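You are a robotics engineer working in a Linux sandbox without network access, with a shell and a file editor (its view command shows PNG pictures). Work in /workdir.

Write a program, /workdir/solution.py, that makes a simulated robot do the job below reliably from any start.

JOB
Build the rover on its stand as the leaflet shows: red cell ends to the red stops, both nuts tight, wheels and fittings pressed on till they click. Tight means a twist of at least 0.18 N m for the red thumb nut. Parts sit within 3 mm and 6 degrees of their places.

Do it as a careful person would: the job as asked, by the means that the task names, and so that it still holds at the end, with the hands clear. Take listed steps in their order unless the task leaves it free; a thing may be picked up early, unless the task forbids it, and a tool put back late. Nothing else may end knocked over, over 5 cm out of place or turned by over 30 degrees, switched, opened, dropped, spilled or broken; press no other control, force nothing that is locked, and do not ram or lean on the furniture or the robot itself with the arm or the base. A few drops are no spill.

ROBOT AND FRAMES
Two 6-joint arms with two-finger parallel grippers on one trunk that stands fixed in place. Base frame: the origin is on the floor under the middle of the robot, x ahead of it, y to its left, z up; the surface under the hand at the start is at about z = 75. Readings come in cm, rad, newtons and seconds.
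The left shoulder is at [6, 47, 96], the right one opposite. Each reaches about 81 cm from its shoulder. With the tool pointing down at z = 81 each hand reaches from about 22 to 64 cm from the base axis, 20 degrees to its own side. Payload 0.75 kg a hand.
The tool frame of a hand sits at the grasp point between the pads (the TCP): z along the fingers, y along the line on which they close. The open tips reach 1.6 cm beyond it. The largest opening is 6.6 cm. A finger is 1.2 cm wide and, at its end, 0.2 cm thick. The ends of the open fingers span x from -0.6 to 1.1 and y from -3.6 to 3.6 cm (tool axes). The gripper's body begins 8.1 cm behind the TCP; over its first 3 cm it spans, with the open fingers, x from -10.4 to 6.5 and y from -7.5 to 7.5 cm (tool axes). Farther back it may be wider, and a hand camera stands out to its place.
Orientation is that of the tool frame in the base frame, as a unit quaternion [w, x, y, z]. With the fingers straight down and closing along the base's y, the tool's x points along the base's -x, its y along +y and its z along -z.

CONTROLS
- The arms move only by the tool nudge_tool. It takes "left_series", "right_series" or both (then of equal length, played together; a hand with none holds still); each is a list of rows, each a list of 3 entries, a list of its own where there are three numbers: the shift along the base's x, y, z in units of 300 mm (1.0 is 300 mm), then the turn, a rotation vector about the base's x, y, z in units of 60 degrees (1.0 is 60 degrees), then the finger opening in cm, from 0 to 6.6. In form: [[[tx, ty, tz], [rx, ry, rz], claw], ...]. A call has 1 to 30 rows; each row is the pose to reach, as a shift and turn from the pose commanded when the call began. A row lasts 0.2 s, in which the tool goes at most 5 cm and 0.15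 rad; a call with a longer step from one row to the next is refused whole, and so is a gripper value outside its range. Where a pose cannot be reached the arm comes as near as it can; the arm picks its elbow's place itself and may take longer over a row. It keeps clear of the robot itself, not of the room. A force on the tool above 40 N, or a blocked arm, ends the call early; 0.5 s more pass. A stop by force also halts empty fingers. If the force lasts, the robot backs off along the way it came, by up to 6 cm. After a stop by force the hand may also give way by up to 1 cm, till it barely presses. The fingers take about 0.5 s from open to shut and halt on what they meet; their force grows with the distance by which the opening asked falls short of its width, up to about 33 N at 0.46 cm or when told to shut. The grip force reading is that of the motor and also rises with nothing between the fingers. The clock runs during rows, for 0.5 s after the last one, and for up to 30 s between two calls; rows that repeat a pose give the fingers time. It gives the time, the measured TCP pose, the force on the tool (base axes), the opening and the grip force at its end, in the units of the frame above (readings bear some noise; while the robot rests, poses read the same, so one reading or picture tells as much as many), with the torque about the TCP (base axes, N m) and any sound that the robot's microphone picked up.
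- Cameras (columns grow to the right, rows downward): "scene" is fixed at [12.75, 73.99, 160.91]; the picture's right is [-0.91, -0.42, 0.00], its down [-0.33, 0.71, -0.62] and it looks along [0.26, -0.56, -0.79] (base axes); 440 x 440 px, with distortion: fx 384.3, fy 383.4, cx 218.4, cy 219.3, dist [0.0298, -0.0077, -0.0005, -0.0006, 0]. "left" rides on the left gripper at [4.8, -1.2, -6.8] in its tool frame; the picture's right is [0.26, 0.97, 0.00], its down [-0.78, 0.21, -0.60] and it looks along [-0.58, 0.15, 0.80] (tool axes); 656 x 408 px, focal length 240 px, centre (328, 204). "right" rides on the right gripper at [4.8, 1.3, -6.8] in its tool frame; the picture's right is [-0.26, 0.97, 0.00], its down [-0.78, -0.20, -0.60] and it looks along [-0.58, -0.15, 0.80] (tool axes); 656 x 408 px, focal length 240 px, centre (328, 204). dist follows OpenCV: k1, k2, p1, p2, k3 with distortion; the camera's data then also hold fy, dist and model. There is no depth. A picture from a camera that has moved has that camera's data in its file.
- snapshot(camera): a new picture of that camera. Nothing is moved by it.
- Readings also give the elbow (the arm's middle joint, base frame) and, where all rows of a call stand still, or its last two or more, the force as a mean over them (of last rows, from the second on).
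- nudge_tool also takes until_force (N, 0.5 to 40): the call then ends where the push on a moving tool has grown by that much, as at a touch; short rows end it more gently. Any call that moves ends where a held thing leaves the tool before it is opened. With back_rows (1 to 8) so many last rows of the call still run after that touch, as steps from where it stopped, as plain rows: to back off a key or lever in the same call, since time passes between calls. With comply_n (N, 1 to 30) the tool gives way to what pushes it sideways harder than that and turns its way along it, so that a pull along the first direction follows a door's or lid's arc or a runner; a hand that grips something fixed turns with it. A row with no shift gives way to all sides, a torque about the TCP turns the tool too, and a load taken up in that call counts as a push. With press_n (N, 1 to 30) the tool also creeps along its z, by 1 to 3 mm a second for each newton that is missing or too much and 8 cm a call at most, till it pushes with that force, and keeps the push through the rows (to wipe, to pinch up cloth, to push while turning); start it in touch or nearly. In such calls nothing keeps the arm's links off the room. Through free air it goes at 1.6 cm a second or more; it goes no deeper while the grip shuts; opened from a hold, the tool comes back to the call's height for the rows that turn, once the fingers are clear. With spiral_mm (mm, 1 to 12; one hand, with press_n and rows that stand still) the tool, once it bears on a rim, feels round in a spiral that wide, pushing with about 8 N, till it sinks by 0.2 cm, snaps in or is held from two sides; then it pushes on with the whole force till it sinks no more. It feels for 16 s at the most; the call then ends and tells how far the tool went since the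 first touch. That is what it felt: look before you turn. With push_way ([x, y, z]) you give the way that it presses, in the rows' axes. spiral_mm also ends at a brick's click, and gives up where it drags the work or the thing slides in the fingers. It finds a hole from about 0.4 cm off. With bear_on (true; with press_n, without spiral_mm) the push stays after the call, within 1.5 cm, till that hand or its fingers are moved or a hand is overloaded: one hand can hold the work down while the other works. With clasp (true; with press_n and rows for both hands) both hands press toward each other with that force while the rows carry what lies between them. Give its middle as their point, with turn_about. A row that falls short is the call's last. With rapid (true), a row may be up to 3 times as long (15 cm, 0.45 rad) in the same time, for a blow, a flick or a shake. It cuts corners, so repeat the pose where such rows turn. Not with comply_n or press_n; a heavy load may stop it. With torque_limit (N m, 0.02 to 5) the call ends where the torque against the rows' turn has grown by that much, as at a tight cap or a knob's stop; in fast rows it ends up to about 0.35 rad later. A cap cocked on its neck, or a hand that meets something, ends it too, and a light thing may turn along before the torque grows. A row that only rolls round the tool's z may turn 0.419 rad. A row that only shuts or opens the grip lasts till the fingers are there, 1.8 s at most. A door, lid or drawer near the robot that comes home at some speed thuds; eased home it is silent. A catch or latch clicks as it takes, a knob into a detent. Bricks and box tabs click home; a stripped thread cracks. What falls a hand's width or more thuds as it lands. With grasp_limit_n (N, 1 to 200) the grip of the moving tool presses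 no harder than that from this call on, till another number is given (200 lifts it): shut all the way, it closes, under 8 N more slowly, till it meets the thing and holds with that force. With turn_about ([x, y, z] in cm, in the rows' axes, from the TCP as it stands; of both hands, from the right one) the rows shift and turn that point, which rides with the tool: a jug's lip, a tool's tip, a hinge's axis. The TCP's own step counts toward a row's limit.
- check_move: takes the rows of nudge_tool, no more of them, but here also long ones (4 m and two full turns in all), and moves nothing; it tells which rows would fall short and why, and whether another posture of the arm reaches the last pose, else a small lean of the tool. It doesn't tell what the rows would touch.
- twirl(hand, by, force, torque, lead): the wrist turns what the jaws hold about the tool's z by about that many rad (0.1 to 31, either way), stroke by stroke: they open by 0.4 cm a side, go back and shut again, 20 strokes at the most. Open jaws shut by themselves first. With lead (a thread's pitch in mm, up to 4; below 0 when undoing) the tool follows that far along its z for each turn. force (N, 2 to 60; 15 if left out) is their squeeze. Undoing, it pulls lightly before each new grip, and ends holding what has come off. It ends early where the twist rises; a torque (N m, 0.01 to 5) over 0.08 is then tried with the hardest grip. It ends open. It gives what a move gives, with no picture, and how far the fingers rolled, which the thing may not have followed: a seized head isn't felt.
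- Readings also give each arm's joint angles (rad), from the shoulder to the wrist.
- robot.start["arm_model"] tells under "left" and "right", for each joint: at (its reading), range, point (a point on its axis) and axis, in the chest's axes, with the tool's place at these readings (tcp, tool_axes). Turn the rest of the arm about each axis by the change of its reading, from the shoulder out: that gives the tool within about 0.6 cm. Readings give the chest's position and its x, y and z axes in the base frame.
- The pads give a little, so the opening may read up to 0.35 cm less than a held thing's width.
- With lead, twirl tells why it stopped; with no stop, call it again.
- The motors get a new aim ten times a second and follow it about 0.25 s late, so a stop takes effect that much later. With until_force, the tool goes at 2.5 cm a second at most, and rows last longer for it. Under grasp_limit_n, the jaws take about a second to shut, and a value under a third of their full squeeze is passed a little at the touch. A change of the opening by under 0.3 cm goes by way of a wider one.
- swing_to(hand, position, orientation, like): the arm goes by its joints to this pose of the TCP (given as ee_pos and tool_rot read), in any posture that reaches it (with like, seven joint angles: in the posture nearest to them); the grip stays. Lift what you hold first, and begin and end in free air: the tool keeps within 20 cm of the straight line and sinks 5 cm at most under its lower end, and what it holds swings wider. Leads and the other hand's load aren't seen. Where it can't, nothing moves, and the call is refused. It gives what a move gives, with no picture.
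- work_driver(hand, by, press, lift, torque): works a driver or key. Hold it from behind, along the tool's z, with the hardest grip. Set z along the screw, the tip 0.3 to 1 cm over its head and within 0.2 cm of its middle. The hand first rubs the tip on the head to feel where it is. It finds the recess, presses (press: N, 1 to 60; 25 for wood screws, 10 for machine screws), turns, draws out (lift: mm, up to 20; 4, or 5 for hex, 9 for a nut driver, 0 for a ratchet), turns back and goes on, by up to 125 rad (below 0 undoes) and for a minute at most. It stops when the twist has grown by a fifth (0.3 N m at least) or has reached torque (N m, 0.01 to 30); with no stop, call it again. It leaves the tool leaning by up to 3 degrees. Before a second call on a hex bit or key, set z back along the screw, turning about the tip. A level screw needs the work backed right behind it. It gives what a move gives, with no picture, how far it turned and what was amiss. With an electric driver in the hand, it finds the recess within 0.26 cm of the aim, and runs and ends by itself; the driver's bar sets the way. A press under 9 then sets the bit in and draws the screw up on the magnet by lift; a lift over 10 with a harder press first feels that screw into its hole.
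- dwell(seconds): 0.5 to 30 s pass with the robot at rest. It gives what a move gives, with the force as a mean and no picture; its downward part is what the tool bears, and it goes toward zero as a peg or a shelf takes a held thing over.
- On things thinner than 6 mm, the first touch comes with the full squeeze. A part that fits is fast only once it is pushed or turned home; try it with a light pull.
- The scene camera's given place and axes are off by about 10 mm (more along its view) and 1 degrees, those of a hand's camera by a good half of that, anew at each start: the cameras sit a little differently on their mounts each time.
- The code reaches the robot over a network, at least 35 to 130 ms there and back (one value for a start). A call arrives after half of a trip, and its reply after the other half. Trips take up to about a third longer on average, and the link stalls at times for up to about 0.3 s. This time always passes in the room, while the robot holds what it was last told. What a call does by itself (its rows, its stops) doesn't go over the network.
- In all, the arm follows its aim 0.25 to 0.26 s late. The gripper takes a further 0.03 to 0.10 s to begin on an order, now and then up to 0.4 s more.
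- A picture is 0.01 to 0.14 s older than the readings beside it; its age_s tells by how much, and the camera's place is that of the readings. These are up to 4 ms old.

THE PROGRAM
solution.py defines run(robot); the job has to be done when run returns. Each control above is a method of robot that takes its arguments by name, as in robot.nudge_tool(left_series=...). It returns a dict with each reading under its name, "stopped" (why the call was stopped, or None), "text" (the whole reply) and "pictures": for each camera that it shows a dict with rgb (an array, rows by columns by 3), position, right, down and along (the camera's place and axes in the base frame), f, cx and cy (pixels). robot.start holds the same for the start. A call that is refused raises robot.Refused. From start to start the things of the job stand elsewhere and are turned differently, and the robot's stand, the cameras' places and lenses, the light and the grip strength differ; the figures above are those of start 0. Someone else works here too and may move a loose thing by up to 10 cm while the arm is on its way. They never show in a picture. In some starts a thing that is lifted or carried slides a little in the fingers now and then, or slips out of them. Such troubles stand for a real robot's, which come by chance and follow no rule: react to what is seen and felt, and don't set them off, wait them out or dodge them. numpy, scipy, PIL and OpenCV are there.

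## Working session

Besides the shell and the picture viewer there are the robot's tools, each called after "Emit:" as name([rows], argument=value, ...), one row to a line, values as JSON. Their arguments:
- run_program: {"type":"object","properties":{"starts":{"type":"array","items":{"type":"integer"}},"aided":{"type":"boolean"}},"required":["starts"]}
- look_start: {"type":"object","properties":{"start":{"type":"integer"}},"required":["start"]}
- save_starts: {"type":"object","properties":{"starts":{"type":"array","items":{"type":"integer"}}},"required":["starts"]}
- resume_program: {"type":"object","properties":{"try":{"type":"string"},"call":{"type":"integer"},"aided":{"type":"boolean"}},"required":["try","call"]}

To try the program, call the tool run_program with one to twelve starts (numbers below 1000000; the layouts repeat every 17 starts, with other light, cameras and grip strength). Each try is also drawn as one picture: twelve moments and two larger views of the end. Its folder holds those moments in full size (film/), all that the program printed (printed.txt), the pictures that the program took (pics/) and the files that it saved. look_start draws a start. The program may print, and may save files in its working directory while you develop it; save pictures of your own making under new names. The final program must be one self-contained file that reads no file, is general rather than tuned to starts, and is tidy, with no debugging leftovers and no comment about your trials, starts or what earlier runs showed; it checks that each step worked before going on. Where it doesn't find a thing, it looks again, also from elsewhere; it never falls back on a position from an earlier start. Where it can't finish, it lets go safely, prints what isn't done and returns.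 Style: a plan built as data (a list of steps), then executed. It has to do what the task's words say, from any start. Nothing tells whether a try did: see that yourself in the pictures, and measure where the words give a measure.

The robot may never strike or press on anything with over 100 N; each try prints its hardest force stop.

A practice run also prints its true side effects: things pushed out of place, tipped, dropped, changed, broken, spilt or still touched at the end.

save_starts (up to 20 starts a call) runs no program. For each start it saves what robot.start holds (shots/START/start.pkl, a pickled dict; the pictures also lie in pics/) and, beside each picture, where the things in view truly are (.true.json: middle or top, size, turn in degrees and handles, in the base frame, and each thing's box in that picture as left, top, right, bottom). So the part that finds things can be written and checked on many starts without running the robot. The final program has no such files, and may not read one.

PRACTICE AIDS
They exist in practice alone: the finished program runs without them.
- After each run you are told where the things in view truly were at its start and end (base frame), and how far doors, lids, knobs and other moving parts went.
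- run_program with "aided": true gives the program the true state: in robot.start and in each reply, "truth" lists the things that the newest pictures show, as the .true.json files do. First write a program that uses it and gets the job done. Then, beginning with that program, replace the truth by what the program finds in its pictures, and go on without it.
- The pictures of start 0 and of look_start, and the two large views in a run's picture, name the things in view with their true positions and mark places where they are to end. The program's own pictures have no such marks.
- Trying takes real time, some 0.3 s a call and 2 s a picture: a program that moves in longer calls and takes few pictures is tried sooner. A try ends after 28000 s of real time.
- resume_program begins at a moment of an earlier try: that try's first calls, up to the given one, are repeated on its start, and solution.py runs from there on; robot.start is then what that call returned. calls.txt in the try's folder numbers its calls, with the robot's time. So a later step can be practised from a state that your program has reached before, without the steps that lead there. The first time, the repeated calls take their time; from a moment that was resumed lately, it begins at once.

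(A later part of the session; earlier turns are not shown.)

```bash
cd /workdir && cat src/i_plan.py
```

```text
# ---------------------------------------------------------------- building

# For each kind: how deep its seat is, how near home counts as in, how widely the seat may be felt for, and with what push.
FITS = {CHASSIS: (0.9, 0.45, 0.68, 2.5), MOTOR: (1.7, 0.35, 0.57, 3.5), CELL: (1.5, 0.35, 0.57, 3.5), BUMPER: (1.1, 0.4, 0.46, 2.5),
        DECK: (1.0, 0.35, 0.57, 3.0), NUT: (0.75, 0.8, 0.35, 2.5), SENSOR: (0.7, 0.4, 0.46, 2.5), BOARD: (0.6, 0.38, 0.35, 3.0),
        ANTENNA: (0.85, 0.4, 0.57, 2.5), LIDAR: (0.75, 0.4, 0.57, 3.5), WHEEL: (1.25, 0.4, 0.68, 3.7)}


class Seat:
    """A step of the leaflet: a kind of part, what it sits on and where, how it holds, and how far ahead it comes down."""

    def __init__(self, name, kind, base, where, hold, ahead=0.0):
        self.name, self.kind, self.base, self.where, self.hold, self.ahead = name, kind, base, where, hold, ahead
        self.depth, self.near, self.reach, self.push = FITS[kind]
        self.point = kind.pivot if kind in (MOTOR, CELL) else np.zeros(3)


def across(x, y, z, side):
    """A pose whose z axis points to one side of the rover."""
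    return shift(x, y, z) @ rot_x(-side * PI / 2)


CORNERS = {"front left": (1, 1), "front right": (1, -1), "rear left": (-1, 1), "rear right": (-1, -1)}
SEATS = [
    Seat("chassis", CHASSIS, "stand", np.eye(4), "lies"),
    *[Seat(f"{name} motor", MOTOR, "chassis", across(6.2 * a, 0.36 * b, 1.64, b), "lies") for name, (a, b) in CORNERS.items()],
    Seat("front cell", CELL, "chassis", across(2, -3.25, 1.31, 1), "lies"),
    Seat("rear cell", CELL, "chassis", across(-2, 3.25, 1.31, -1), "lies"),
    Seat("bumper", BUMPER, "chassis", shift(10.5, 0, 0.4), "snaps", 0.45),
    Seat("deck", DECK, "chassis", shift(z=3.0), "lies"),
    Seat("left nut", NUT, "deck", shift(0, 4.7, 0.3), "screws"),
    Seat("right nut", NUT, "deck", shift(0, -4.7, 0.3), "screws"),
    Seat("sensor", SENSOR, "deck", shift(8.22, 0, 0.5), "snaps"),
    Seat("board", BOARD, "deck", shift(-5.41, 0, 0.56), "snaps"),
    Seat("antenna", ANTENNA, "deck", shift(-8.21, 4.5, 0.66), "snaps"),
    Seat("scanner", LIDAR, "deck", shift(2.4, 0, 2.08), "snaps"),
    *[Seat(f"{name} wheel", WHEEL, f"{name} motor", shift(z=5.49), "snaps") for name in CORNERS],
]

THREAD, PITCH, TIGHT = 0.5, 0.085, 0.18


def surplus(twists):
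    """The latest twists read while turning a nut, less those with which it ran free."""
    return np.array(twists[-15:]) - min(np.median(twists[:12] or [0]), 0.09)


def tight(twists):
    return (surplus(twists) > 1.1 * TIGHT).sum() >= 3


class Builder(Workshop):
    """Fits the parts."""

    def __init__(self, robot):
        super().__init__(robot)
        self.parts, self.way_in, self.stand_was = {}, -UP, None

    def goal(self, seat):
        base = self.parts[seat.base].pose
        return base @ seat.where, -base[:3, 2]

    @property
    def landmark(self):
        """The topmost large part, by which the rover is seen."""
        return next(self.parts[name] for name in ("deck", "chassis", "stand") if name in self.parts)

    def goal_costs(self, seat, thing):
        """Costs and tool poses, for each arm and grip, of putting a thing on its seat."""
        where, way = self.goal(seat)
        if seat.hold != "screws":
            return self.costs(seat.kind, where, thing, (seat.depth + 0.7) * way)
        arcs = [(grip, *self.arc(arm, where, thing, grip)) for arm in self.arms.values() for grip in GRIPS[seat.kind]]
        return (np.array([grip.cost + 5 / sweep if sweep > 0.8 else np.inf for grip, _, sweep in arcs]),
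                [where @ rot_z(first) @ grip.tool for grip, first, _ in arcs])

    def choose(self, seat):
        """The part for a seat: the one that is under way, or else the nearest."""
        loose = [thing for thing in self.world.of(seat.kind) if not thing.fitted]
        shoulder = self.arms["left"].linkage.shoulder
        return min(loose, key=lambda thing: (thing.parent is None, norm(thing.middle - shoulder)), default=None)

    def rehearse(self, stand):
        """Builds the rest in thought, on a stand at some pose: for each part the costs at its seat, and how hemmed in it gets."""
        saved, parts = [(thing, thing.local, thing.fitted) for thing in self.world.things], dict(self.parts)
        now = {thing: self.costs(thing.kind, thing.pose, thing)[0].min() for thing in self.world.things if not thing.fitted}
        self.parts["stand"].local, out = stand, {}
        for seat in SEATS:
            thing = self.choose(seat)
            if seat.name not in self.parts and seat.base in self.parts and thing is not None:
                kind, where = thing.kind, thing.pose
                hemmed = 10 if self.roofed(thing, where) else min(self.costs(kind, where, thing)[0].min(), 10) - min(now[thing], 10)
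                costs = self.goal_costs(seat, thing)[0]
                if not kind.round:
                    costs += 6 * np.tile([np.isinf(crowding(*headroom(where @ grip.tool, grip.opening))) for grip in GRIPS[kind]], 2)
                out[thing] = costs, hemmed
                thing.local, thing.fitted, self.parts[seat.name] = self.goal(seat)[0], True, thing
        for thing, local, fitted in saved:
            thing.local, thing.fitted = local, fitted
        self.parts = parts
        return out

    def burden(self, stand):
        """How hard it would be to build on a stand at some pose."""
        return sum(max(min(costs.min(), 12) - 2.5, 0) + 0.1 * min(costs.min(), 12)
                   + max(hemmed, 0) * (0.1 if thing.kind in SMALL else 0.5)
                   for thing, (costs, hemmed) in self.rehearse(stand).items())

    def nearer_stands(self):
        """Poses for the stand that are handier for the left arm, have room, and aren't far from where it stood."""
        was, shoulder, chart, options = self.stand_was, self.arms["left"].linkage.shoulder, self.world.chart, []
        free = chart.bare | (STAND.hull.distance(carry(inv(was), Chart.CELLS + 0.5 * UP)) < 2.5)
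        for thing in self.world.things:
            if thing.kind in SMALL:
                free |= np.linalg.norm((Chart.CELLS - thing.middle)[..., :2], axis=2) < thing.kind.size + 2
        inward = unit((shoulder - was[:3, 3]) * [1, 1, 0])
        askew = wrap(2 * (np.arctan2(inward[1], inward[0]) - heading(was))) / 2
        for swing, length, angle in itertools.product((0, 30, -30, 60, -60, 90, -90), (4.0, 2.5), (20, -20, 10, -10, 0)):
            where = pose(carry(rot_z(swing * DEG), length * inward)) @ was @ rot_z(angle * DEG)
            swept = np.concatenate([carry(step, STAND.coarse) for step in between(was, where, 1.5, 0.15)])
            big = [carry(thing.pose, thing.kind.coarse) for thing in self.world.things if thing.kind not in SMALL + (STAND,)]
            if free[chart.cell(swept)].all() and cKDTree(swept).query(np.concatenate(big))[0].min() > 1.2:
                options.append((norm((where[:3, 3] - shoulder)[:2]) + 9 * abs(abs(askew - angle * DEG) - 30 * DEG), where))
        stand = self.parts["stand"]
        now = self.costs(STAND, stand.pose, stand)[0]
        places = (where for _, where in sorted(options, key=lambda option: option[0]))
        return list(itertools.islice((where for where in places if np.isfinite(now + self.costs(STAND, where, stand)[0]).any()), 3))

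    def arrange(self):
        """Settles which way the rover will face, clears its surroundings, and draws the stand nearer if the far side needs it."""
        stand = self.parts["stand"] = self.world.of(STAND)[0]
        stand.fitted, self.stand_was = True, stand.pose if self.stand_was is None else self.stand_was
        options = [(self.burden(stand.pose @ rot_z(flip)), stand.pose, flip) for flip in (0, PI)]
        if min(option[0] for option in options) > 6:
            options += [(self.burden(where @ rot_z(flip)) + 2.5, where, flip) for where in self.nearer_stands() for flip in (0, PI)]
        _, where, flip = min(options, key=lambda option: option[0])
        stand.local, where = stand.local @ rot_z(flip), where @ rot_z(flip)
        offset = inv(stand.pose) @ where
        self.clear(where)
        if norm(offset[:3, 3]) > 0.1:
            self.draw(stand, stand.pose @ offset)
        self.sight_rover()

    def clear(self, stand=None):
        """Lays aside the parts that the rover would hem in."""
        for thing, (costs, hemmed) in self.rehearse(self.parts["stand"].pose if stand is None else stand).items():
            if hemmed > 2.5 and thing.kind in (SMALL if "chassis" not in self.parts else SMALL + (WHEEL,)) and self.resting_places(thing):
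                self.fetch(thing, np.minimum(costs, 12), True)

    def draw(self, stand, goal):
        """Slides the stand by its pins toward a pose, as far as it follows a gentle pull."""
        arm, grip, tool, _ = self.route(stand, self.costs(STAND, goal, stand)[0])
        rest = step_between(stand.pose, goal)
        if not self.take(stand, arm, grip, tool):
            raise Trouble("the stand has moved")
        self.holds(arm)
        goal, hold, lag, level = moved(stand.pose, rest), inv(stand.local), np.zeros(6), np.array([1, 1, 0, 0, 0, 1])
        for left in range(11, 0, -1):
            rest = step_between(stand.pose, goal) * level
            if norm(rest[:3]) < 0.3 and (abs(rest[5]) < 2.5 * DEG or left < 3) or norm(lag) > 3 or arm.gap < grip.width - 0.3:
                break
            rest *= np.repeat([min(1, 0.8 / norm(rest[:3])), min(1, 4.5 * DEG / (abs(rest[5]) + 1e-9))], 3)
            aim = moved(stand.pose, rest) @ hold
            arm.bear(moved(aim, lag))
            lag[:2] += 0.8 * step_between(arm.pose, aim)[:2]
            stand.loosen(spread((0.1, 0.1, 0.01), (0.1, 0.1, 3)))
            self.holds(arm)
        arm.relax()
        self.let_go(arm)
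        stand.loosen(spread((0.3, 0.3, 0.02), (0.1, 0.1, 3)))

    def sight_rover(self):
        """Measures the rover, or its bare stand, from above; seeks it if it has moved."""
        stand, arm, slacks = self.parts["stand"], self.arms["left"], [(0, 0)]
        for distance, slant, swing in ((24, 20, 0), (27, 25, 35), (27, 25, -35), (33, 20, 0)):
            tool = self.view_from(arm, self.landmark.middle, distance, slant, swing)
            if tool is not None:
                self.travel(arm, tool, WIDEST)
                view = self.look(arm)[0]
                if self.world.observe(arm, view, self.landmark, 0.55, slacks, stand) \
                        or self.landmark is stand and self.relocate(arm, view, stand):
                    return view
                slacks.append(((0.45 * len(slacks), 0.45 * len(slacks), 0.1), (1, 1, 3.5 * len(slacks))))
        raise Trouble("the rover isn't where it was")

    def misfit(self, seat, thing):
        """How far a thing is short of its seat, its offset across the way in, and by what angle it is turned."""
        where, way = self.goal(seat)
        where = nearest_spin(where, thing.pose) if seat.kind.round else where
        offset = carry(thing.pose, seat.point) - carry(where, seat.point)
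        return -offset @ way, offset - way * (offset @ way), norm(step_between(where, thing.pose)[3:])

    def short_of(self, arm, seat, distance, aside=0):
        """The tool's pose at which the held thing is some distance short of its seat."""
        where, way = self.goal(seat)
        return pose(aside - distance * way) @ self.hand_for(arm, where, arm.pose)

    def watch(self, arm, seat):
        """Measures the held thing and the rover, for a wheel also by what is round its seat; tells if the rover is seen."""
        view, seen = self.check_hold(arm, self.landmark)
        place = self.goal(seat)[0][:3, 3]
        return seat.kind is WHEEL and self.world.track(arm, view, self.parts["chassis"], place, self.parts["stand"]) or seen

    def jostle(self, way):
        """Allows for the stand having slid under a push along some way."""
        level = way * [1, 1, 0]
        noise = spread(0.05 * norm(level), (0, 0, 1.1 * norm(level)))
        noise[:3, :3] += np.outer(level, level) * 0.2 ** 2
        self.parts["stand"].loosen(noise)

    def approach(self, arm, seat):
        """Carries the held thing to near its seat, after a look past it if it hides the rover from there."""
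        base = self.landmark
        k = list(self.arms.values()).index(arm) * len(GRIPS[seat.kind]) + GRIPS[seat.kind].index(arm.grip)
        cost, tool = (entries[k] for entries in self.goal_costs(seat, arm.held))
        if np.isinf(cost):
            raise Trouble("the hand has no room at the seat")
        ahead = seat.ahead * base.pose[:3, 0]
        before = pose(ahead - (seat.depth + 0.7) * self.goal(seat)[1])
        for hidden in (self.in_sight(arm, before @ tool, base) < 0.2, True):
            if hidden:
                self.peek(arm, before @ tool, base)
            self.travel(arm, self.within_reach(arm, shift(z=2.2) @ before @ self.hand_for(arm, self.goal(seat)[0], tool)))
            if self.watch(arm, seat) or hidden:
                break
        arm.line(self.short_of(arm, seat, seat.depth + 0.7, ahead), stride=0.8)
        self.watch(arm, seat)

    def enter(self, arm, seat):
        """Leads the held thing into its seat by short steps, rubbing it round where it sticks; tells if it went in."""
        thing, way = arm.held, self.goal(seat)[1]
        arm.line(self.short_of(arm, seat, seat.depth + 0.3), stride=0.6)
        self.watch(arm, seat)
        point = carry(thing.local, seat.point)
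        arm.settle(self.short_of(arm, seat, seat.depth + 0.25), 0.07, way, point)
        short, aside, radius = self.misfit(seat, thing)[0], 0, 0
        while radius < seat.reach:
            aim = self.short_of(arm, seat, short if radius else max(short - 0.5, -0.15), aside)
            if radius:
                self.rub(arm, seat, aim, radius)
            else:
                arm.bear(aim)
            if arm.clicked:
                return self.press_home(arm, seat, aside)
            drift = np.cross(way, np.cross(way, arm.miss(aim, point)))
            self.jostle(way)
            seen = self.watch(arm, seat)
            was, (short, offset, angle) = short, self.misfit(seat, thing)
            stuck, inside = was - short < 0.13, short < seat.depth - 0.2
            if seen is False or angle > 5 * DEG or inside and norm(offset) > seat.reach:
                return False
            if radius and inside and not stuck:
                aside = offset
            elif stuck and not radius and not inside and norm(drift) > 0.15:
                aside = aside - 0.6 * drift
            if seat.hold == "snaps" and short < seat.near:
                return self.press_home(arm, seat, aside)
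            if short < (seat.near if stuck and radius else 0.15):
                return True
            radius = radius + 0.11 if stuck else 0
        return False

    def rub(self, arm, seat, middle, radius):
        """Slides the held thing once round a circle, under a light push."""
        way, first = self.goal(seat)[1], self.parts[seat.base].pose[:3, 0]
        circle = [pose(turn(angle * way) @ first * radius) @ middle for angle in np.linspace(0, 2 * PI, 13)]
        arm.bear(*circle, push=seat.push * (1 + 1.3 * radius) * way)

    def press_home(self, arm, seat, aside):
        """Presses harder by small steps till the part clicks and lets go under a light push; anew if it pops out at that."""
        home, way = self.short_of(arm, seat, 0, aside), self.goal(seat)[1]
        for _ in range(4):
            for beyond in np.arange(0.1, 1.6, 0.12):
                if arm.clicked or arm.miss(home) @ way < -0.4:
                    break
                arm.bear(pose(beyond * way) @ home)
            if not arm.clicked:
                break
            arm.bear(pose(0.4 * way) @ arm.pose)
            pressed = arm.pose
            arm.jaws(arm.grip.opening)
            if arm.clicked:
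                arm.held.local = inv(arm.pose) @ pressed @ arm.held.local
                break
            arm.line(pressed)
            arm.jaws(0)
        return arm.clicked

    def insert(self, arm, seat):
        """Brings the held thing home; it is drawn out and tried anew if it doesn't go in."""
        thing, self.way_in = arm.held, self.goal(seat)[1]
        for _ in range(4):
            home = self.press_home(arm, seat, 0) if arm.clicked else self.enter(arm, seat)
            self.jostle(self.way_in)
            if home:
                self.way_in = -UP
                return
            arm.line(pose((self.misfit(seat, thing)[0] - seat.depth - 0.6) * self.way_in) @ arm.pose, stride=0.5)
            if self.watch(arm, seat) is False:
                raise Trouble("the rover has shifted")
        raise Trouble(f"the {seat.name} doesn't go in")

    def arc(self, arm, where, nut, grip):
        """The longest clockwise turn that a grip can give a nut at some pose: its first angle and its sweep."""
        obstacles, pitch = self.obstacles(where[:3, 3], nut), 6 * DEG
        obstacles = obstacles[np.linalg.norm(obstacles - where[:3, 3], axis=1) < 25]
        tools = np.array([where @ rot_z(-k * pitch) @ grip.tool for k in range(60)])
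        joints = arm.tool.joints_for(tools)
        good = np.isfinite(strain(joints)) & (np.abs(joints - np.roll(joints, 1, 0)).max(1) < 0.4)
        good &= [ok and np.isfinite(crowding(*clearance(tool, grip.opening, obstacles))) for tool, ok in zip(tools, good)]
        runs = [np.argmin(np.r_[np.roll(good, -k), False]) for k in range(60)]
        return -np.argmax(runs) * pitch, max(max(runs) - 1, 0) * pitch

    def roll(self, arm, axis, hold, first, last, push=None):
        """Turns the hand about the z axis of a pose, from one angle to another."""
        angles = np.linspace(first, last, int(abs(last - first) / 0.13) + 2)[1:]
        stopped = arm.follow(arm.postures([axis @ rot_z(angle) @ hold for angle in angles]), push and -push * UP)
        if stopped and not (push and "left the tool" in stopped and arm.gap > 2):
            raise Trouble(f"the {arm.side} arm stopped: {stopped}")

    def reach_nut(self, seat):
        """Brings an open hand round a nut that is on its stud."""
        nut, count = self.parts[seat.name], len(GRIPS[NUT])
        costs, tools = self.goal_costs(seat, nut)
        k = (costs + self.shunned[NUT]).argmin()
        if np.isinf(costs[k]):
            raise Trouble("no hand can turn the nut")
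        arm, self.last_grip = list(self.arms.values())[k // count], (NUT, k)
        arm.grip = GRIPS[NUT][k % count]
        self.travel(arm, self.within_reach(arm, self.grip_pose(nut, arm.grip, tools[k]) @ shift(z=-4)), arm.grip.opening)
        self.look(arm, self.landmark, nut)
        arm.line(self.grip_pose(nut, arm.grip, tools[k]), stride=0.7)
        return arm

    def screw(self, seat):
        """Runs a nut down its stud stroke by stroke, till the twist, less the arm's own friction, is well past tight."""
        nut, deck, twists = self.parts[seat.name], self.parts[seat.base], []
        arm = self.holder(nut) or self.reach_nut(seat)
        height = THREAD if arm.held is nut else np.clip(self.misfit(seat, nut)[0], 0, THREAD)
        hold = inv(nearest_spin(inv(arm.pose) @ nut.pose, inv(arm.grip.tool)))
        angle = heading(inv(self.goal(seat)[0]) @ arm.pose @ inv(hold))
        while not tight(twists):
            first, sweep = self.arc(arm, self.goal(seat)[0], nut, arm.grip)
            angle = first - sweep / 2 + wrap(angle - first + sweep / 2)
            if arm.held is None:
                axis, hold = self.goal(seat)[0] @ shift(z=height), arm.grip.tool
                self.roll(arm, axis, hold, angle, first)
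                arm.settle(axis @ rot_z(first) @ hold, 0.12)
                arm.jaws(0)
                angle = first
            end = first - sweep
            while angle > end + 0.02 and not tight(twists):
                step = min(angle - end, 0.1 if (surplus(twists)[-4:] > 0.09).any() else 0.8)
                height = max(0, height - PITCH * step / (2 * PI))
                self.roll(arm, self.goal(seat)[0] @ shift(z=height), hold, angle, angle - step, 1.5)
                angle -= step
                twists.append(arm.torque[2])
            arm.jaws(arm.grip.opening)
            if arm.held is not None:
                nut.attach(deck, spread(0.1, 2))
                arm.held = None
            nut.reset(deck, seat.where @ shift(z=height), spread((0.05, 0.05, 0.12), 1))
            view = self.look(arm, deck)[0]
            if not self.world.observe(arm, view, nut, 0.25):
                raise Trouble("the nut isn't seen on its stud")
            if len(twists) > 110 and not tight(twists):
                raise Trouble("the nut doesn't get tight")
        arm.line(self.within_reach(arm, arm.pose @ shift(z=-4.5)))
        nut.confine(nearest_spin(self.goal(seat)[0], nut.pose), spread(0.05, 0.5))

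    def seated(self, arm, seat, thing):
        """Looks, from a second place if need be, whether a part that was let go sits in its seat."""
        leeway = 0.45 if seat.kind is CHASSIS else 0.28
        for number in range(2):
            view = self.look(arm)[0] if number == 0 else self.sight_rover()
            arm = arm if number == 0 else self.arms["left"]
            if number == 0:
                self.world.observe(arm, view, self.landmark, 0.48)
            seen = self.world.observe(arm, view, thing, 0.3)
            short, aside, angle = self.misfit(seat, thing)
            if seen and max(abs(short), norm(aside)) < leeway and angle < 5 * DEG:
                return True
            thing.loosen(spread(0.15, 2))
        return False

    def bring(self, seat, thing):
        """Gets a thing into the hand that will fit it, before its seat; one that has popped out is gripped where it lies."""
        offers = np.tile([grip is OFFER for grip in GRIPS[seat.kind]], 2)
        costs = np.where(offers, np.inf, self.goal_costs(seat, thing)[0])
        if seat.hold == "snaps" and thing.parent is self.parts[seat.base]:
            arm, grip, tool, _ = self.route(thing, costs)
            if not self.take(thing, arm, grip, tool):
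                raise Trouble(f"the {seat.name} has shifted")
            return arm
        onward = np.repeat(costs.reshape(2, -1).min(1)[::-1] + 1, len(GRIPS[seat.kind]))
        arm = self.holder(thing) or self.fetch(thing, np.where(offers, onward, costs))
        if arm.grip is OFFER:
            arm = self.hand_over(arm, costs)
        self.approach(arm, seat)
        return arm

    def mount(self, seat):
        """Puts a part on its seat; a nut stays in the fingers, on the tip of its stud."""
        if seat.name in self.parts:
            return
        if self.choose(seat) is None:
            self.seek(seat.kind)
        thing, base = self.choose(seat), self.parts[seat.base]
        if thing is None:
            raise Trouble(f"no {seat.kind.name} is to be found")
        arm = self.bring(seat, thing)
        self.insert(arm, seat)
        if seat.hold == "lies":
            arm.relax()
        else:
            thing.fitted, self.parts[seat.name] = True, thing
        if seat.hold != "screws":
            self.let_go(arm, base)
            seated = self.seated(arm, seat, thing)
            thing.fitted, self.parts[seat.name] = seated if seat.hold == "lies" else arm.clicked, thing
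            if not thing.fitted:
                del self.parts[seat.name]
                raise Trouble(f"the {seat.name} doesn't sit right")
            where = self.goal(seat)[0]
            thing.confine(nearest_spin(where, thing.pose) if seat.kind.round else where, spread((0.06, 0.06, 0.03), 0.5))

    def regroup(self, put_back):
        """Brings both hands into free air after some trouble; what one holds is kept or put back."""
        if self.last_grip is not None:
            self.shunned[self.last_grip[0]][self.last_grip[1]] += 1
        way, self.way_in, self.last_grip = self.way_in, -UP, None
        for arm in self.arms.values():
            thing = arm.held
            arm.relax()
            self.check_grip(arm)
            if thing is not None and thing.fitted:
                self.let_go(arm, None if thing.kind is STAND else self.landmark)
            elif thing is not None:
                if arm.pose[2, 3] < TABLE + 14:
                    arm.line(self.within_reach(arm, pose(-2 * way) @ arm.pose))
                if put_back and thing.kind is not ANTENNA:
                    self.set_down(arm, thing.taken_from)
            elif arm.pose[2, 3] < TABLE + 14:
                arm.jaws(max(arm.gap, arm.grip.opening if arm.grip else 0))
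                arm.line(self.within_reach(arm, arm.pose @ shift(z=-4)))
        if "stand" in self.parts and not any(thing.lost or self.holder(thing) for thing in self.world.things):
            self.sight_rover()

    def inspect(self):
        """Looks the finished rover over and names the parts that are seen out of place."""
        view = self.sight_rover()
        for seat in SEATS[9:]:
            thing = self.parts[seat.name]
            seen = self.world.observe(self.arms["left"], view, thing, 0.3, [(0.1, 1.5)])
            short, aside, angle = self.misfit(seat, thing)
            if seen is False or np.hypot(short, norm(aside)) > 0.3 or angle > 6 * DEG:
                print(f"the {seat.name} may not sit right")

    def park(self):
        for arm in self.arms.values():
            if arm.held is not None:
                self.set_down(arm, arm.held.taken_from)
            arm.go(plan_way(arm, PARKED[arm.side], self.obstacles()))
```

```bash
cd /workdir && cat src/j_run.py src/g_planner.py src/b_parts.py src/d_robot.py
```

```text
# ---------------------------------------------------------------- the plan

def steps(seats):
    """The steps that fit some parts: what each is called, what does it, and with what."""
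    out = []
    for seat in seats:
        out.append((f"fit the {seat.name}", Builder.mount, [seat]))
        if seat.hold == "screws":
            out.append((f"tighten the {seat.name}", Builder.screw, [seat]))
    return out


PLAN = [
    ("find the kit", Builder.survey, []),
    ("make room round the stand", Builder.arrange, []),
    *steps(SEATS[:7]),
    ("make room round the chassis", Builder.clear, []),
    *steps(SEATS[7:]),
    ("look the rover over", Builder.inspect, []),
]
ATTEMPTS = 6


def attempt(builder, name, action, arguments):
    """Does something; tells if it went without trouble."""
    try:
        action(builder, *arguments)
        return True
    except (Trouble, builder.robot.Refused) as trouble:
        print(f"{name}: {trouble}")
        return False


def carry_out(builder, step):
    """Does a step, regrouping and trying anew after trouble; tells if it is done."""
    for number in range(ATTEMPTS):
        if attempt(builder, *step):
            return True
        any(attempt(builder, "regroup", Builder.regroup, [number > 0]) for _ in range(3))
    return False


def run(robot):
    builder = Builder(robot)
    left = list(itertools.dropwhile(functools.partial(carry_out, builder), PLAN))
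    carry_out(builder, ("park the hands", Builder.park, []))
    print("not done: " + ", ".join(name for name, _, _ in left) if left else "the rover is built")


# ---------------------------------------------------------------- grips, and room for the hand

X, Y, Z = np.eye(3)
SPINS = np.array([rot_z(k * PI / 20) for k in range(40)])


@functools.cache
def hand_shape(gap):
    solids = fingers(gap) + knuckles(gap) + HAND_BODY
    return np.array([s.planes for s in solids]), np.concatenate([s.corners for s in solids])


def clearance(tool, gap, points):
    """How far some points are from the fingers and from the rest of the hand."""
    local = (points - tool[:3, 3]) @ tool[:3, :3]
    local = local[(np.abs(local[:, :2]) < (13, 10)).all(1) & (local[:, 2] < 3.5) & (local[:, 2] > -26)]
    planes = hand_shape(round(gap, 1))[0]
    distance = (local @ planes[..., :3].reshape(-1, 3).T + planes[..., 3].ravel()).reshape(-1, len(planes), 6).max(2)
    return distance[:, :2].min(initial=2), distance[:, 2:].min(initial=2.5)


def headroom(tools, gap):
    """How high the fingers and the rest of the hand are over the table."""
    heights = tools[..., 2, :3] @ hand_shape(round(gap, 1))[1].T + tools[..., 2, 3:] - TABLE
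    return heights[..., :16].min(-1), heights[..., 16:].min(-1)


def crowding(finger_room, body_room):
    cost = 2 * ramp(finger_room, 0.35, 0) ** 2 + 3 * ramp(body_room, 2.2, 0.4) ** 2
    return np.where((finger_room > 0) & (body_room > 0.4), cost, np.inf)


class Grip:
    """A way to hold a thing: the tool's pose in the thing's frame, the thing's width there and the opening before."""

    def __init__(self, tool, width, opening, cost):
        self.tool, self.width, self.opening, self.cost = tool, width, opening, cost


def grips(point, closing, approach, width, depth, leans=(0, 15, -15, 30, -30), room=0.6, cost=0.0, tip=TIP):
    """Grips whose tips pass a point by some depth, leaning about the line on which they close."""
    out = []
    for lean, sign in itertools.product(leans, SIGNS):
        y, z = sign * np.array(closing, float), turn(np.array(closing) * lean * DEG) @ approach
        tool = pose(point + depth * z, np.array([np.cross(y, z), y, z]).T) @ pose(-tip)
        out.append(Grip(tool, width, min(width + 2 * room, WIDEST), cost + (lean / 40) ** 2))
    return out


WIDE = (0, 15, -15, 30, -30, 42, -42)
# By its top end the antenna is offered to the other hand.
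OFFER = grips((0, 0, 7.0), Y, -Z, 0.7, 0.45, (-55,), 0.9)[0]
HAND = Kind("hand", 0, fingers(OFFER.width) + knuckles(OFFER.width) + HAND_BODY, "black", 1, [])
GRIPS = {
    STAND: grips((0, 0, 0.45), Y, -Z, 5.15, 0.33, (0, 8, -8), 0.55),
    CHASSIS: [g for s in SIGNS for g in grips((6.2 * s, 0, 1.35), X, -Z, 3.3, 0, (0, 15, -15), 0.3)],
    MOTOR: grips((0, 0, 2.6), Y, X, 2.44, 0.5, WIDE, 0.45) + grips((0, 0, 2.6), Y, Z, 2.44, 0.5, (45, -45), cost=1)[:2]
    + grips((0, 0, 3.6), Y, -Z, 2.5, 0.5, (45,), cost=1),
    CELL: grips((0, 0, 3.25), Y, X, 1.8, 0.4, WIDE, 0.5) + grips((0, 0, 3.6), Y, -Z, 1.8, 0.4, (45,), cost=1),
    BUMPER: [g for lean in WIDE + (50, -50) for g in grips((np.clip(0.2 - lean / 75, 0.2, 0.6), 0, 1.95), Y, -Z, 3.16, 0, [lean])],
    DECK: [g for a in range(0, 180, 30) for g in grips((2.4, 0, 1.5), rot_z(a * DEG)[:3, 0], -Z, 2.56, 0.3)],
    NUT: grips((0, 0, 1.0), Y, -Z, 2.55, 0.3, (0, 6, -6, 12, -12, 24, -24, 40, -40, 49, -49), tip=TIP * Z),
    SENSOR: grips((-0.54, 0, 2.15), Y, -Z, 4.5, 0.55, (0, 20, -20, 35, 45, 55, 70, 90, 135, -70, -90, -110), 0.45)
    + grips((-0.54, 0, 2.45), Y, -Z, 4.5, 0.45, (-42, -48, -52), 0.45, -1)
    + grips((-0.54, 0, 1.6), Y, -Z, 4.5, 0.35, (-123, -132, -141), 0.45, -8)
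    + [g for s in SIGNS for g in grips((-0.54, 1.75 * s, 2.15), Z, X, 2.1, 0.5, s * np.array([0, -20, -33, -42, -50]), cost=1.5)]
    + [g for s in SIGNS for g in grips((-0.54, 0, 2.15), unit([0, 4.5, 2.1 * s]), X, 4.9, 0.5, (42, -42, 50.5, -50.5), cost=3)],
    BOARD: [g for x in (0, -1.5, 1.5) for g in grips((x, 0, 1.19), Y, -Z, 4.8, 0.45, WIDE + (49, -49), cost=abs(x) / 2)]
    + grips((0, 0, 1.19), X, -Z, 6.0, 0.45, WIDE, cost=4),
    ANTENNA: grips((0, 0, 2.5), Y, -Z, 1.2, 0.4, WIDE + (55, -55, 70, -70), 0.8) + [OFFER],
    LIDAR: grips((0, 0, 2.0), Y, -Z, 4.76, 0.45, WIDE + (50, -50)),
    WHEEL: grips((0, 0, 2.3), Y, X, 5.88, 0.4, (0, 8, -8, 15, -15, 22, -22, 30, -30, 42, -42, 55, -55, 90, -90))
    + grips((-2.55, 0, 2.3), Z, X, 2.2, 0.55, (0, 20, -20, 40, -40), 0.5, 0.8),
}


def hand_poses(arm, kind, where, obstacles, run_up=None):
    """For each grip on a thing at some pose, the least cost of holding it there, and the tool's pose for that."""
    spins, out = SPINS if kind.round else SPINS[:1], []
    for grip in GRIPS[kind]:
        tools = where @ spins @ grip.tool
        back = tools.copy()
        back[:, :3, 3] -= 3.5 * tools[:, :3, 2] if run_up is None else run_up
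        costs = strain(arm.tool.joints_for(tools)) + 0.3 * strain(arm.tool.joints_for(back)) + grip.cost / 2
        costs += 2.5 * (1 + tools[:, 2, 2]) + crowding(*headroom(tools, grip.opening))
        costs += 1.5 * ramp(unit(tools[:, :3, :3] @ (arm.mount[:3, 3] - TIP))[:, 2], 0.6, 0.1)
        best = np.inf, None
        for k in np.argsort(costs):
            if costs[k] >= best[0]:
                break
            room = np.minimum(clearance(tools[k], grip.opening, obstacles), clearance(back[k], grip.opening, obstacles))
            if run_up is None and 0 < room[0] and room[1] <= 0.4:
                steeper = tools[k], tools[k] @ shift(z=-2), shift(z=2) @ back[k]
                room = np.min([clearance(tool, grip.opening, obstacles) for tool in steeper], 0)
            if costs[k] + crowding(*room) < best[0]:
                best = costs[k] + crowding(*room), tools[k]
        out.append(best)
    return np.array([cost for cost, _ in out]), [tool for _, tool in out]


def joint_way(arm, postures):
    """Rows along straight lines of the joints, from the present posture through some others."""
    path = [arm.joints]
    for posture in postures:
        start = path[-1]
        tools = [arm.linkage.tool(start + (posture - start) * share) for share in np.linspace(0, 1, 7)]
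        steps = np.array([step_between(a, b) for a, b in zip(tools, tools[1:])])
        count = int(6 * max(np.linalg.norm(steps[:, :3], axis=1).max() / 4.2, np.linalg.norm(steps[:, 3:], axis=1).max() / 0.13)) + 1
        path += [start + (posture - start) * (k + 1) / count for k in range(count)]
    return np.array(path[1:-1] + [path[-1] + (path[-2] - path[-1]) * share for share in (0.4, 0.1, 0)])


def way_room(arm, path, obstacles, height=0.8):
    """For each posture on a path, how far the hand and what it holds stay from some points and from a height over the table."""
    rooms = []
    for posture in path:
        tool = arm.tool.pose_at(posture)
        room = min(*clearance(tool, max(arm.gap, arm.claw), obstacles), *headroom(tool, WIDEST))
        if arm.held is not None:
            kind, where = arm.held.kind, tool @ arm.held.local
            near = obstacles[np.linalg.norm(obstacles - carry(where, kind.middle), axis=1) < kind.size + 2.5]
            room = min(room, kind.hull.distance(carry(inv(where), near)).min(initial=2.5) - 0.2,
                       carry(where, kind.hull.corners)[:, 2].min() - TABLE - height)
        rooms.append(room)
    return np.array(rooms)


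def plan_way(arm, target, obstacles):
    """A path of postures to a tool pose that keeps clear of some points, over them if need be."""
    goal, best = arm.tool.joints_for(target), (-np.inf, None)
    ends, end_rooms = np.array([arm.pose[:2, 3], target[:2, 3]]), way_room(arm, [arm.joints, goal], obstacles) - 0.1
    inward = unit((arm.linkage.shoulder - (target[:3, 3] + arm.pose[:3, 3]) / 2) * [1, 1, 0])
    for rise, pull in ((0, 0), (2, 0), (5, 0), (9, 0), (5, 6), (13, 6), (9, 13), (16, 13)):
        level = max(target[2, 3], arm.pose[2, 3]) + rise
        vias = []
        for end in (arm.pose, target) if rise else ():
            for extra in (0, 2, 4, 7, 10):
                via = arm.tool.joints_for(pose((pull + extra) * inward + (level - end[2, 3]) * UP) @ end)
                if np.isfinite(strain(via)):
                    vias.append(via)
                    break
        path = joint_way(arm, vias + [goal])
        fine = np.concatenate([path, (path + np.r_[[arm.joints], path[:-1]]) / 2])
        away = np.linalg.norm(np.array([arm.tool.pose_at(posture)[:2, 3] for posture in fine])[:, None] - ends, axis=2)
        rooms = way_room(arm, fine, obstacles)
        margin = (rooms - np.minimum((end_rooms + 0.25 * away).min(1), 1.9)).min()
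        if margin >= 0:
            return path
        if rooms.min() >= min(*end_rooms, 0.5):
            best = max(best, (margin, path), key=lambda entry: entry[0])
    if best[1] is None:
        raise Trouble("no clear way for the hand")
    return best[1]


# ---------------------------------------------------------------- the things on the table

SIGNS = (1, -1)
LYING = rot_y(PI / 2)


def guide(xs, ys, zs, material, lead_x=0.0, lead_y=0.0):
    """A wall whose first x and y faces are bevelled at the top."""
    top = (xs[0] + np.sign(xs[1] - xs[0]) * lead_x, xs[1]), (ys[0] + np.sign(ys[1] - ys[0]) * lead_y, ys[1])
    return Solid([*itertools.product(xs, ys, (zs[0], zs[1] - 0.18)), *itertools.product(*top, zs[1:])], material)


def stand_shape():
    pins = [lathe([(0, 0.375), (0.6, 0.375), (0.9, 0.22)], "metal", 0, 2.2 * s) for s in SIGNS]
    return [slab((-7.5, 7.5), (-5, 5), (-2.7, -1.76), 0.15, "slate"),
            slab((-5.53, 5.53), (-4.21, 4.21), (-1.76, 0), 0.1, "wood"), *pins]


def chassis_shape():
    holes = [rod((0, 0.4), 0.43, "open", 0, 2.2 * s) for s in SIGNS]
    solids = [slab((-9.49, 11.4), (-5.8, 5.8), (0, 0.4), 1.0, "orange", holes)]
    for a in SIGNS:
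        solids += [box((9.23 * a, 9.5 * a), (-4, 4), (0.4, 2.89), "orange"), rod((0.4, 2.95), 0.7, "orange", 0, 4.7 * a),
                   lathe([(2.95, 0.29), (3.81, 0.29), (4.0, 0.2)], "metal", 0, 4.7 * a),
                   lathe([(0.4, 0.3), (1.38, 0.3), (1.5, 0.21)], "orange", 10.5, 2.8 * a),
                   box((6.2 * a - 1.35, 6.2 * a + 1.35), (-0.2, 0.2), (0.4, 1.59), "orange")]
        for b in SIGNS:
            solids.append(guide((2 * a - 1.23, 2 * a + 1.23), (3.35 * b, 3.69 * b), (0.4, 2.1),
                                "red" if a == b else "black", lead_y=0.12))
            for c in SIGNS:
                xs = (6.2 * a + 1.35 * c, 6.2 * a + 1.65 * c)
                solids += [guide(xs, (0.2 * b, b), (0.4, 2.1), "orange", 0.12),
                           guide(xs, (4.6 * b, 5.55 * b), (0.4, 2.1), "orange", 0.12),
                           guide((6.2 * a + 0.41 * c, xs[1]), (5.55 * b, 5.8 * b), (0.4, 2.11), "orange", 0.12, 0.12),
                           guide((2 * a + 0.98 * c, 2 * a + 1.23 * c), (2.41 * b, 3.35 * b), (0.4, 1.46), "black", 0.1)]
    return solids


def motor_shape():
    return [rod((0, 0.44), 1.2, "black"), rod((0.44, 3.04), 1.21, "metal"), rod((3.04, 5.13), 1.245, "steel"),
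            rod((5.13, 5.39), 0.355, "steel"), rod((5.39, 6.72), 0.28, "metal")]


def cell_shape():
    return [rod((0, 5.45), 0.9, "teal"), rod((5.45, 6.39), 0.9, "red"), rod((6.39, 6.5), 0.42, "metal")]


def bumper_shape():
    holes = [rod((0, 1.37), 0.31, "open", 0, 2.8 * s) for s in SIGNS]
    lamps = [rod((0.79, 1.0), 0.42, "yellow").at(shift(0, 0.8 * s, 2.19) @ LYING) for s in SIGNS]
    strip = lathe([(-4.88, 0.2), (-4.52, 0.45), (4.52, 0.45), (4.88, 0.2)], "black").at(shift(1, 0, 0.69) @ rot_x(PI / 2))
    return [slab((-0.78, 0.9), (-4.79, 4.79), (0, 1.37), 0.4, "white", holes),
            slab((-0.72, 0.79), (-1.59, 1.59), (1.37, 2.64), 0.15, "white"), strip, *lamps]


def deck_shape():
    holes = [rod((0, 0.3), 0.35, "open", 0, 4.7 * s) for s in SIGNS]
    headers = [box((-7.6, -3.22), (1.75 * s, 2.28 * s), (0.3, 1.14), "black") for s in SIGNS]
    return [slab((-9.5, 9.5), (-5.6, 5.6), (0.05, 0.3), 1.0, "blue", holes), *headers,
            rod((0.3, 2.81), 1.29, "blue", 2.4, 0, [rod((1.75, 2.81), 0.83, "blue", 2.4, 0)]),
            box((7.65, 8.8), (-1.08, 1.08), (0.3, 1.19), "slate"),
            rod((0.3, 1.5), 0.66, "yellow", -8.22, 4.5, [rod((0.3, 1.5), 0.4, "open", -8.22, 4.5)])]


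def nut_shape():
    knob = [(0.6, 1.2), (0.7, 1.28), (1.5, 1.28), (1.6, 1.19)]
    return [lathe(knob, "red", holes=[rod((0.6, 1.6), 0.32, "red")]), rod((0, 0.6), 0.8, "red")]


def sensor_shape():
    eyes = [rod((-0.46, 0.74), 0.8, "metal").at(shift(0, 1.32 * s, 2.15) @ LYING) for s in SIGNS]
    return [box((-0.62, -0.46), (-2.25, 2.25), (1.1, 3.2), "blue"), box((-0.6, 0.55), (-0.9, 0.9), (0.72, 1.1), "black"),
            box((-0.03, 0.03), (-0.71, 0.71), (0, 0.72), "yellow"), *eyes]


def board_shape():
    solids = [box((-3, 3), (-2.4, 2.4), (1.11, 1.27), "green"), box((-3, -1.6), (-0.62, 0.62), (1.27, 2.2), "metal"),
              box((-0.1, 1.28), (-0.69, 0.69), (1.27, 1.38), "black"), rod((1.27, 1.89), 0.3, "slate", 2.19, 0.82),
              box((2.03, 2.28), (-1.13, -0.43), (1.27, 1.56), "metal")]
    for s in SIGNS:
        solids += [box((-2.03, 2.03), (1.76 * s, 2.22 * s), (1.27, 1.84), "black"),
                   box((-2.03, 2.03), (1.87 * s, 2.13 * s), (0.7, 1.11), "black"),
                   box((-1.95, 1.95), (1.97 * s, 2.03 * s), (0, 0.7), "faint")]
    return solids


def antenna_shape():
    return [rod((0, 0.84), 0.29, "faint"), lathe([(0.84, 0.6), (3.45, 0.6), (3.85, 0.414)], "black"),
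            lathe([(3.85, 0.414), (8.54, 0.317), (8.68, 0.13)], "black")]


def lidar_shape():
    return [rod((0, 0.95), 0.8, "white"), rod((0.95, 2.23), 2.38, "white"), rod((2.23, 3.0), 2.2, "slate"),
            lathe([(3.0, 2.38), (3.48, 2.38), (3.8, 2.14)], "white")]


def wheel_shape():
    return [rod((0, 1.2), 0.77, "yellow"), rod((1.2, 3.41), 2.22, "yellow"),
            lathe([(1.22, 2.65), (1.48, 2.94), (3.1, 2.94), (3.39, 2.65)], "black")]


class Kind:
    """A sort of thing. Its key material draws the eye; downs are the sides it can lie on, the usual one first."""

    def __init__(self, name, count, solids, key, clarity, downs, is_round=False, raised=0.2, flatness=(0.5, 5)):
        self.name, self.count, self.solids, self.key, self.round = name, count, solids, CODE[key], is_round
        self.raised, self.flatness, self.clarity = raised, flatness, clarity
        corners = np.concatenate([solid.corners for solid in solids])
        self.low, self.high = corners.min(0), corners.max(0)
        self.middle, self.size = (self.low + self.high) / 2, norm(self.high - self.low) / 2
        self.hull = Solid(corners[ConvexHull(corners).vertices], "open")
        self.points, self.normals, self.materials = skin(solids, max(0.3, self.size / 28))
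        self.sample = thinned(self.points + 50 * self.materials[:, None], self.size / 14)
        self.fine, self.coarse = (self.points[thinned(self.points, spacing)] for spacing in (0.4, 1.3))
        biggest = max(solids, key=lambda solid: solid.radius)
        self.pivot = {"chassis": np.zeros(3), "motor": np.array([0, 0, 2.6]), "cell": self.middle}.get(name, biggest.centre)
        self.rests = []
        for down in downs:
            lying = pose(axes=turn_onto(unit(down), [0, 0, -1]))
            self.rests.append(shift(z=-carry(lying, corners)[:, 2].min()) @ lying)

    def twins(self, where):
        """The pose turned end for end, if that looks much the same."""
        if self.round and abs(where[2, 2]) > 0.9 or self.name == "stand":
            return []
        pivot = carry(where, self.pivot)
        return [pose(pivot) @ rot_z(PI) @ pose(-pivot) @ where]


UNDER, OVER, FRONT, BACK, FLANK = (0, 0, -1), (0, 0, 1), (1, 0, 0), (-1, 0, 0), (0, 1, 0)
STAND = Kind("stand", 1, stand_shape(), "wood", 0.69, [UNDER], raised=0, flatness=(0.05, 0.2))
CHASSIS = Kind("chassis", 1, chassis_shape(), "orange", 0.54, [UNDER, OVER], raised=0.4, flatness=(0.3, 1))
DECK = Kind("deck", 1, deck_shape(), "blue", 0.54, [UNDER, OVER], raised=0.9)
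WHEEL = Kind("wheel", 4, wheel_shape(), "black", 0.67, [FRONT, OVER, (0.5, 0, -1)], True, 0.4, (0.3, 3))
CELL = Kind("cell", 2, cell_shape(), "teal", 0.5, [FRONT, UNDER], True, 0.4, (0.3, 3))
MOTOR = Kind("motor", 4, motor_shape(), "metal", 0.66, [FRONT, UNDER], True, 0.4, (0.3, 3))
BOARD = Kind("board", 1, board_shape(), "green", 0.54, [UNDER, OVER])
NUT = Kind("nut", 2, nut_shape(), "red", 0.77, [UNDER, OVER, (1.5, 0, -1), FRONT], True)
BUMPER = Kind("bumper", 1, bumper_shape(), "black", 0.52, [UNDER, BACK, FRONT, OVER], raised=0.4)
LIDAR = Kind("lidar", 1, lidar_shape(), "white", 0.64, [UNDER, (0.6, 0, -1), OVER, FRONT], True)
SENSOR = Kind("sensor", 1, sensor_shape(), "blue", 0.46, [FRONT, BACK, UNDER, OVER, FLANK])
ANTENNA = Kind("antenna", 1, antenna_shape(), "black", 0.76, [UNDER, FRONT], True, 0.4)
KIT = STAND, CHASSIS, DECK, WHEEL, CELL, MOTOR, BOARD, NUT, BUMPER, LIDAR, SENSOR, ANTENNA


# ---------------------------------------------------------------- the robot's build

LOWEST = np.array([-3.054, -1.815, 0.035, -3.054, -1.833, -3.054])
HIGHEST = np.array([3.054, 1.222, 3.107, 3.054, 2.199, 3.054])
SPARE = np.array([0.1, 0.025, 0.1, 0.1, 0.1, 0.1])
UPPER_ARM, FOREARM, WRIST = np.array([5.955, 0, 30.0]), 30.0, 19.97
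CRANK = np.arctan2(UPPER_ARM[0], UPPER_ARM[2])
WIDEST, TIP = 6.6, np.array([0.28, 0, 1.6])
DOWN = np.diag([-1.0, 1, -1, 1])


class Linkage:
    """The joints of one arm."""

    def __init__(self, side):
        self.sign = -1 if side == "left" else 1
        self.shoulder = np.array([6, -47.0 * self.sign, 96])

    def frames(self, q):
        """The frames of the six joints and of the tool."""
        s = self.sign
        out = [pose(self.shoulder) @ rot_z(s * q[0])]
        for link in (rot_y(q[1]), pose(UPPER_ARM) @ rot_y(q[2]), shift(z=FOREARM) @ rot_z(s * q[3]),
                     rot_y(q[4]), rot_z(s * q[5]), shift(z=WRIST)):
            out.append(out[-1] @ link)
        return np.array(out)

    def tool(self, q):
        return self.frames(q)[6]

    def jacobian(self, q):
        frames = self.frames(q)
        axes = frames[np.arange(6), :3, [2, 1, 1, 2, 1, 2]] * np.array([self.sign, 1, 1, self.sign, 1, self.sign])[:, None]
        return np.r_[np.cross(axes, frames[6, :3, 3] - frames[:6, :3, 3]).T, axes.T]

    def joints(self, tools):
        """Joint angles for one or many tool poses; the elbow is straight for those out of reach."""
        wrist = tools[..., :3, 3] - WRIST * tools[..., :3, 2] - self.shoulder
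        swing, out, up = np.arctan2(wrist[..., 1], wrist[..., 0]), np.hypot(wrist[..., 0], wrist[..., 1]), wrist[..., 2]
        upper = norm(UPPER_ARM)
        elbow = np.arccos(np.clip((out ** 2 + up ** 2 - upper ** 2 - FOREARM ** 2) / (2 * upper * FOREARM), -1, 1))
        lift = np.arctan2(out, up) - np.arctan2(FOREARM * np.sin(elbow), upper + FOREARM * np.cos(elbow))
        c, s, cp, sp = np.cos(swing), np.sin(swing), np.cos(lift + elbow), np.sin(lift + elbow)
        forearm = np.stack([np.stack(row, -1) for row in ((c * cp, s * cp, -sp), (-s, c, 0 * c), (c * sp, s * sp, cp))], -2)
        hand = forearm @ tools[..., :3, :3]
        return np.stack([self.sign * swing, lift - CRANK, elbow + CRANK,
                         self.sign * np.arctan2(hand[..., 1, 2], hand[..., 0, 2]),
                         np.arccos(np.clip(hand[..., 2, 2], -1, 1)),
                         self.sign * np.arctan2(hand[..., 2, 1], -hand[..., 2, 0])], -1)


def strain(q):
    """How awkward postures are; infinite near a joint's stop, a straight elbow or wrist, or the robot's chest."""
    room = (np.minimum(q - LOWEST, HIGHEST - q) - SPARE).min(-1)
    elbow, wrist = q[..., 2] - CRANK, q[..., 4]
    ahead = np.cos(q[..., 0]) * (norm(UPPER_ARM) * np.sin(q[..., 1] + CRANK) + FOREARM * np.sin(q[..., 1] + q[..., 2]))
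    cost = 2 * ramp(elbow, 0.9, 0.3) ** 2 + 2.5 * ramp(wrist, 0.7, 0.13) ** 4 + ramp(room, 0.3, 0) ** 2 + ramp(ahead, 19, 15.5)
    return np.where((room > 0) & (elbow > 0.3) & (wrist > 0.13) & (ahead > 15.5), cost, np.inf)


def finger(side, gap, zs):
    """The piece of a finger between two heights along the tool."""
    corners = []
    for z in zs:
        back = TIP[2] - z
        corners += [(x, side * (gap / 2 + y), z) for x in (-0.22 - 0.359 * back, 0.79 + 0.193 * back)
                    for y in (0.098 * back, 0.1 + 0.456 * back)]
    return Solid(corners, "black")


def fingers(gap, zs=(TIP[2], -4.6)):
    return [finger(s, gap, zs) for s in SIGNS]


def knuckles(gap):
    return [box((-3.2, 2.5), (s * (gap / 2 + 0.4), s * (gap / 2 + 3.1)), (-8.1, -4.4), "black") for s in SIGNS]


# Crossbar, counterpart of the camera, camera and wrist.
HAND_BODY = [box((-3.2, 3.0), (-7.5, 7.5), (-12, -8.1), "black"), box((-10.4, -3), (-2.4, 2.4), (-13.3, -8.1), "black"),
             box((3, 6.5), (-2.7, 2.7), (-10, -5.4), "black"), box((-4, 4), (-4, 4), (-23, -12), "black")]
```

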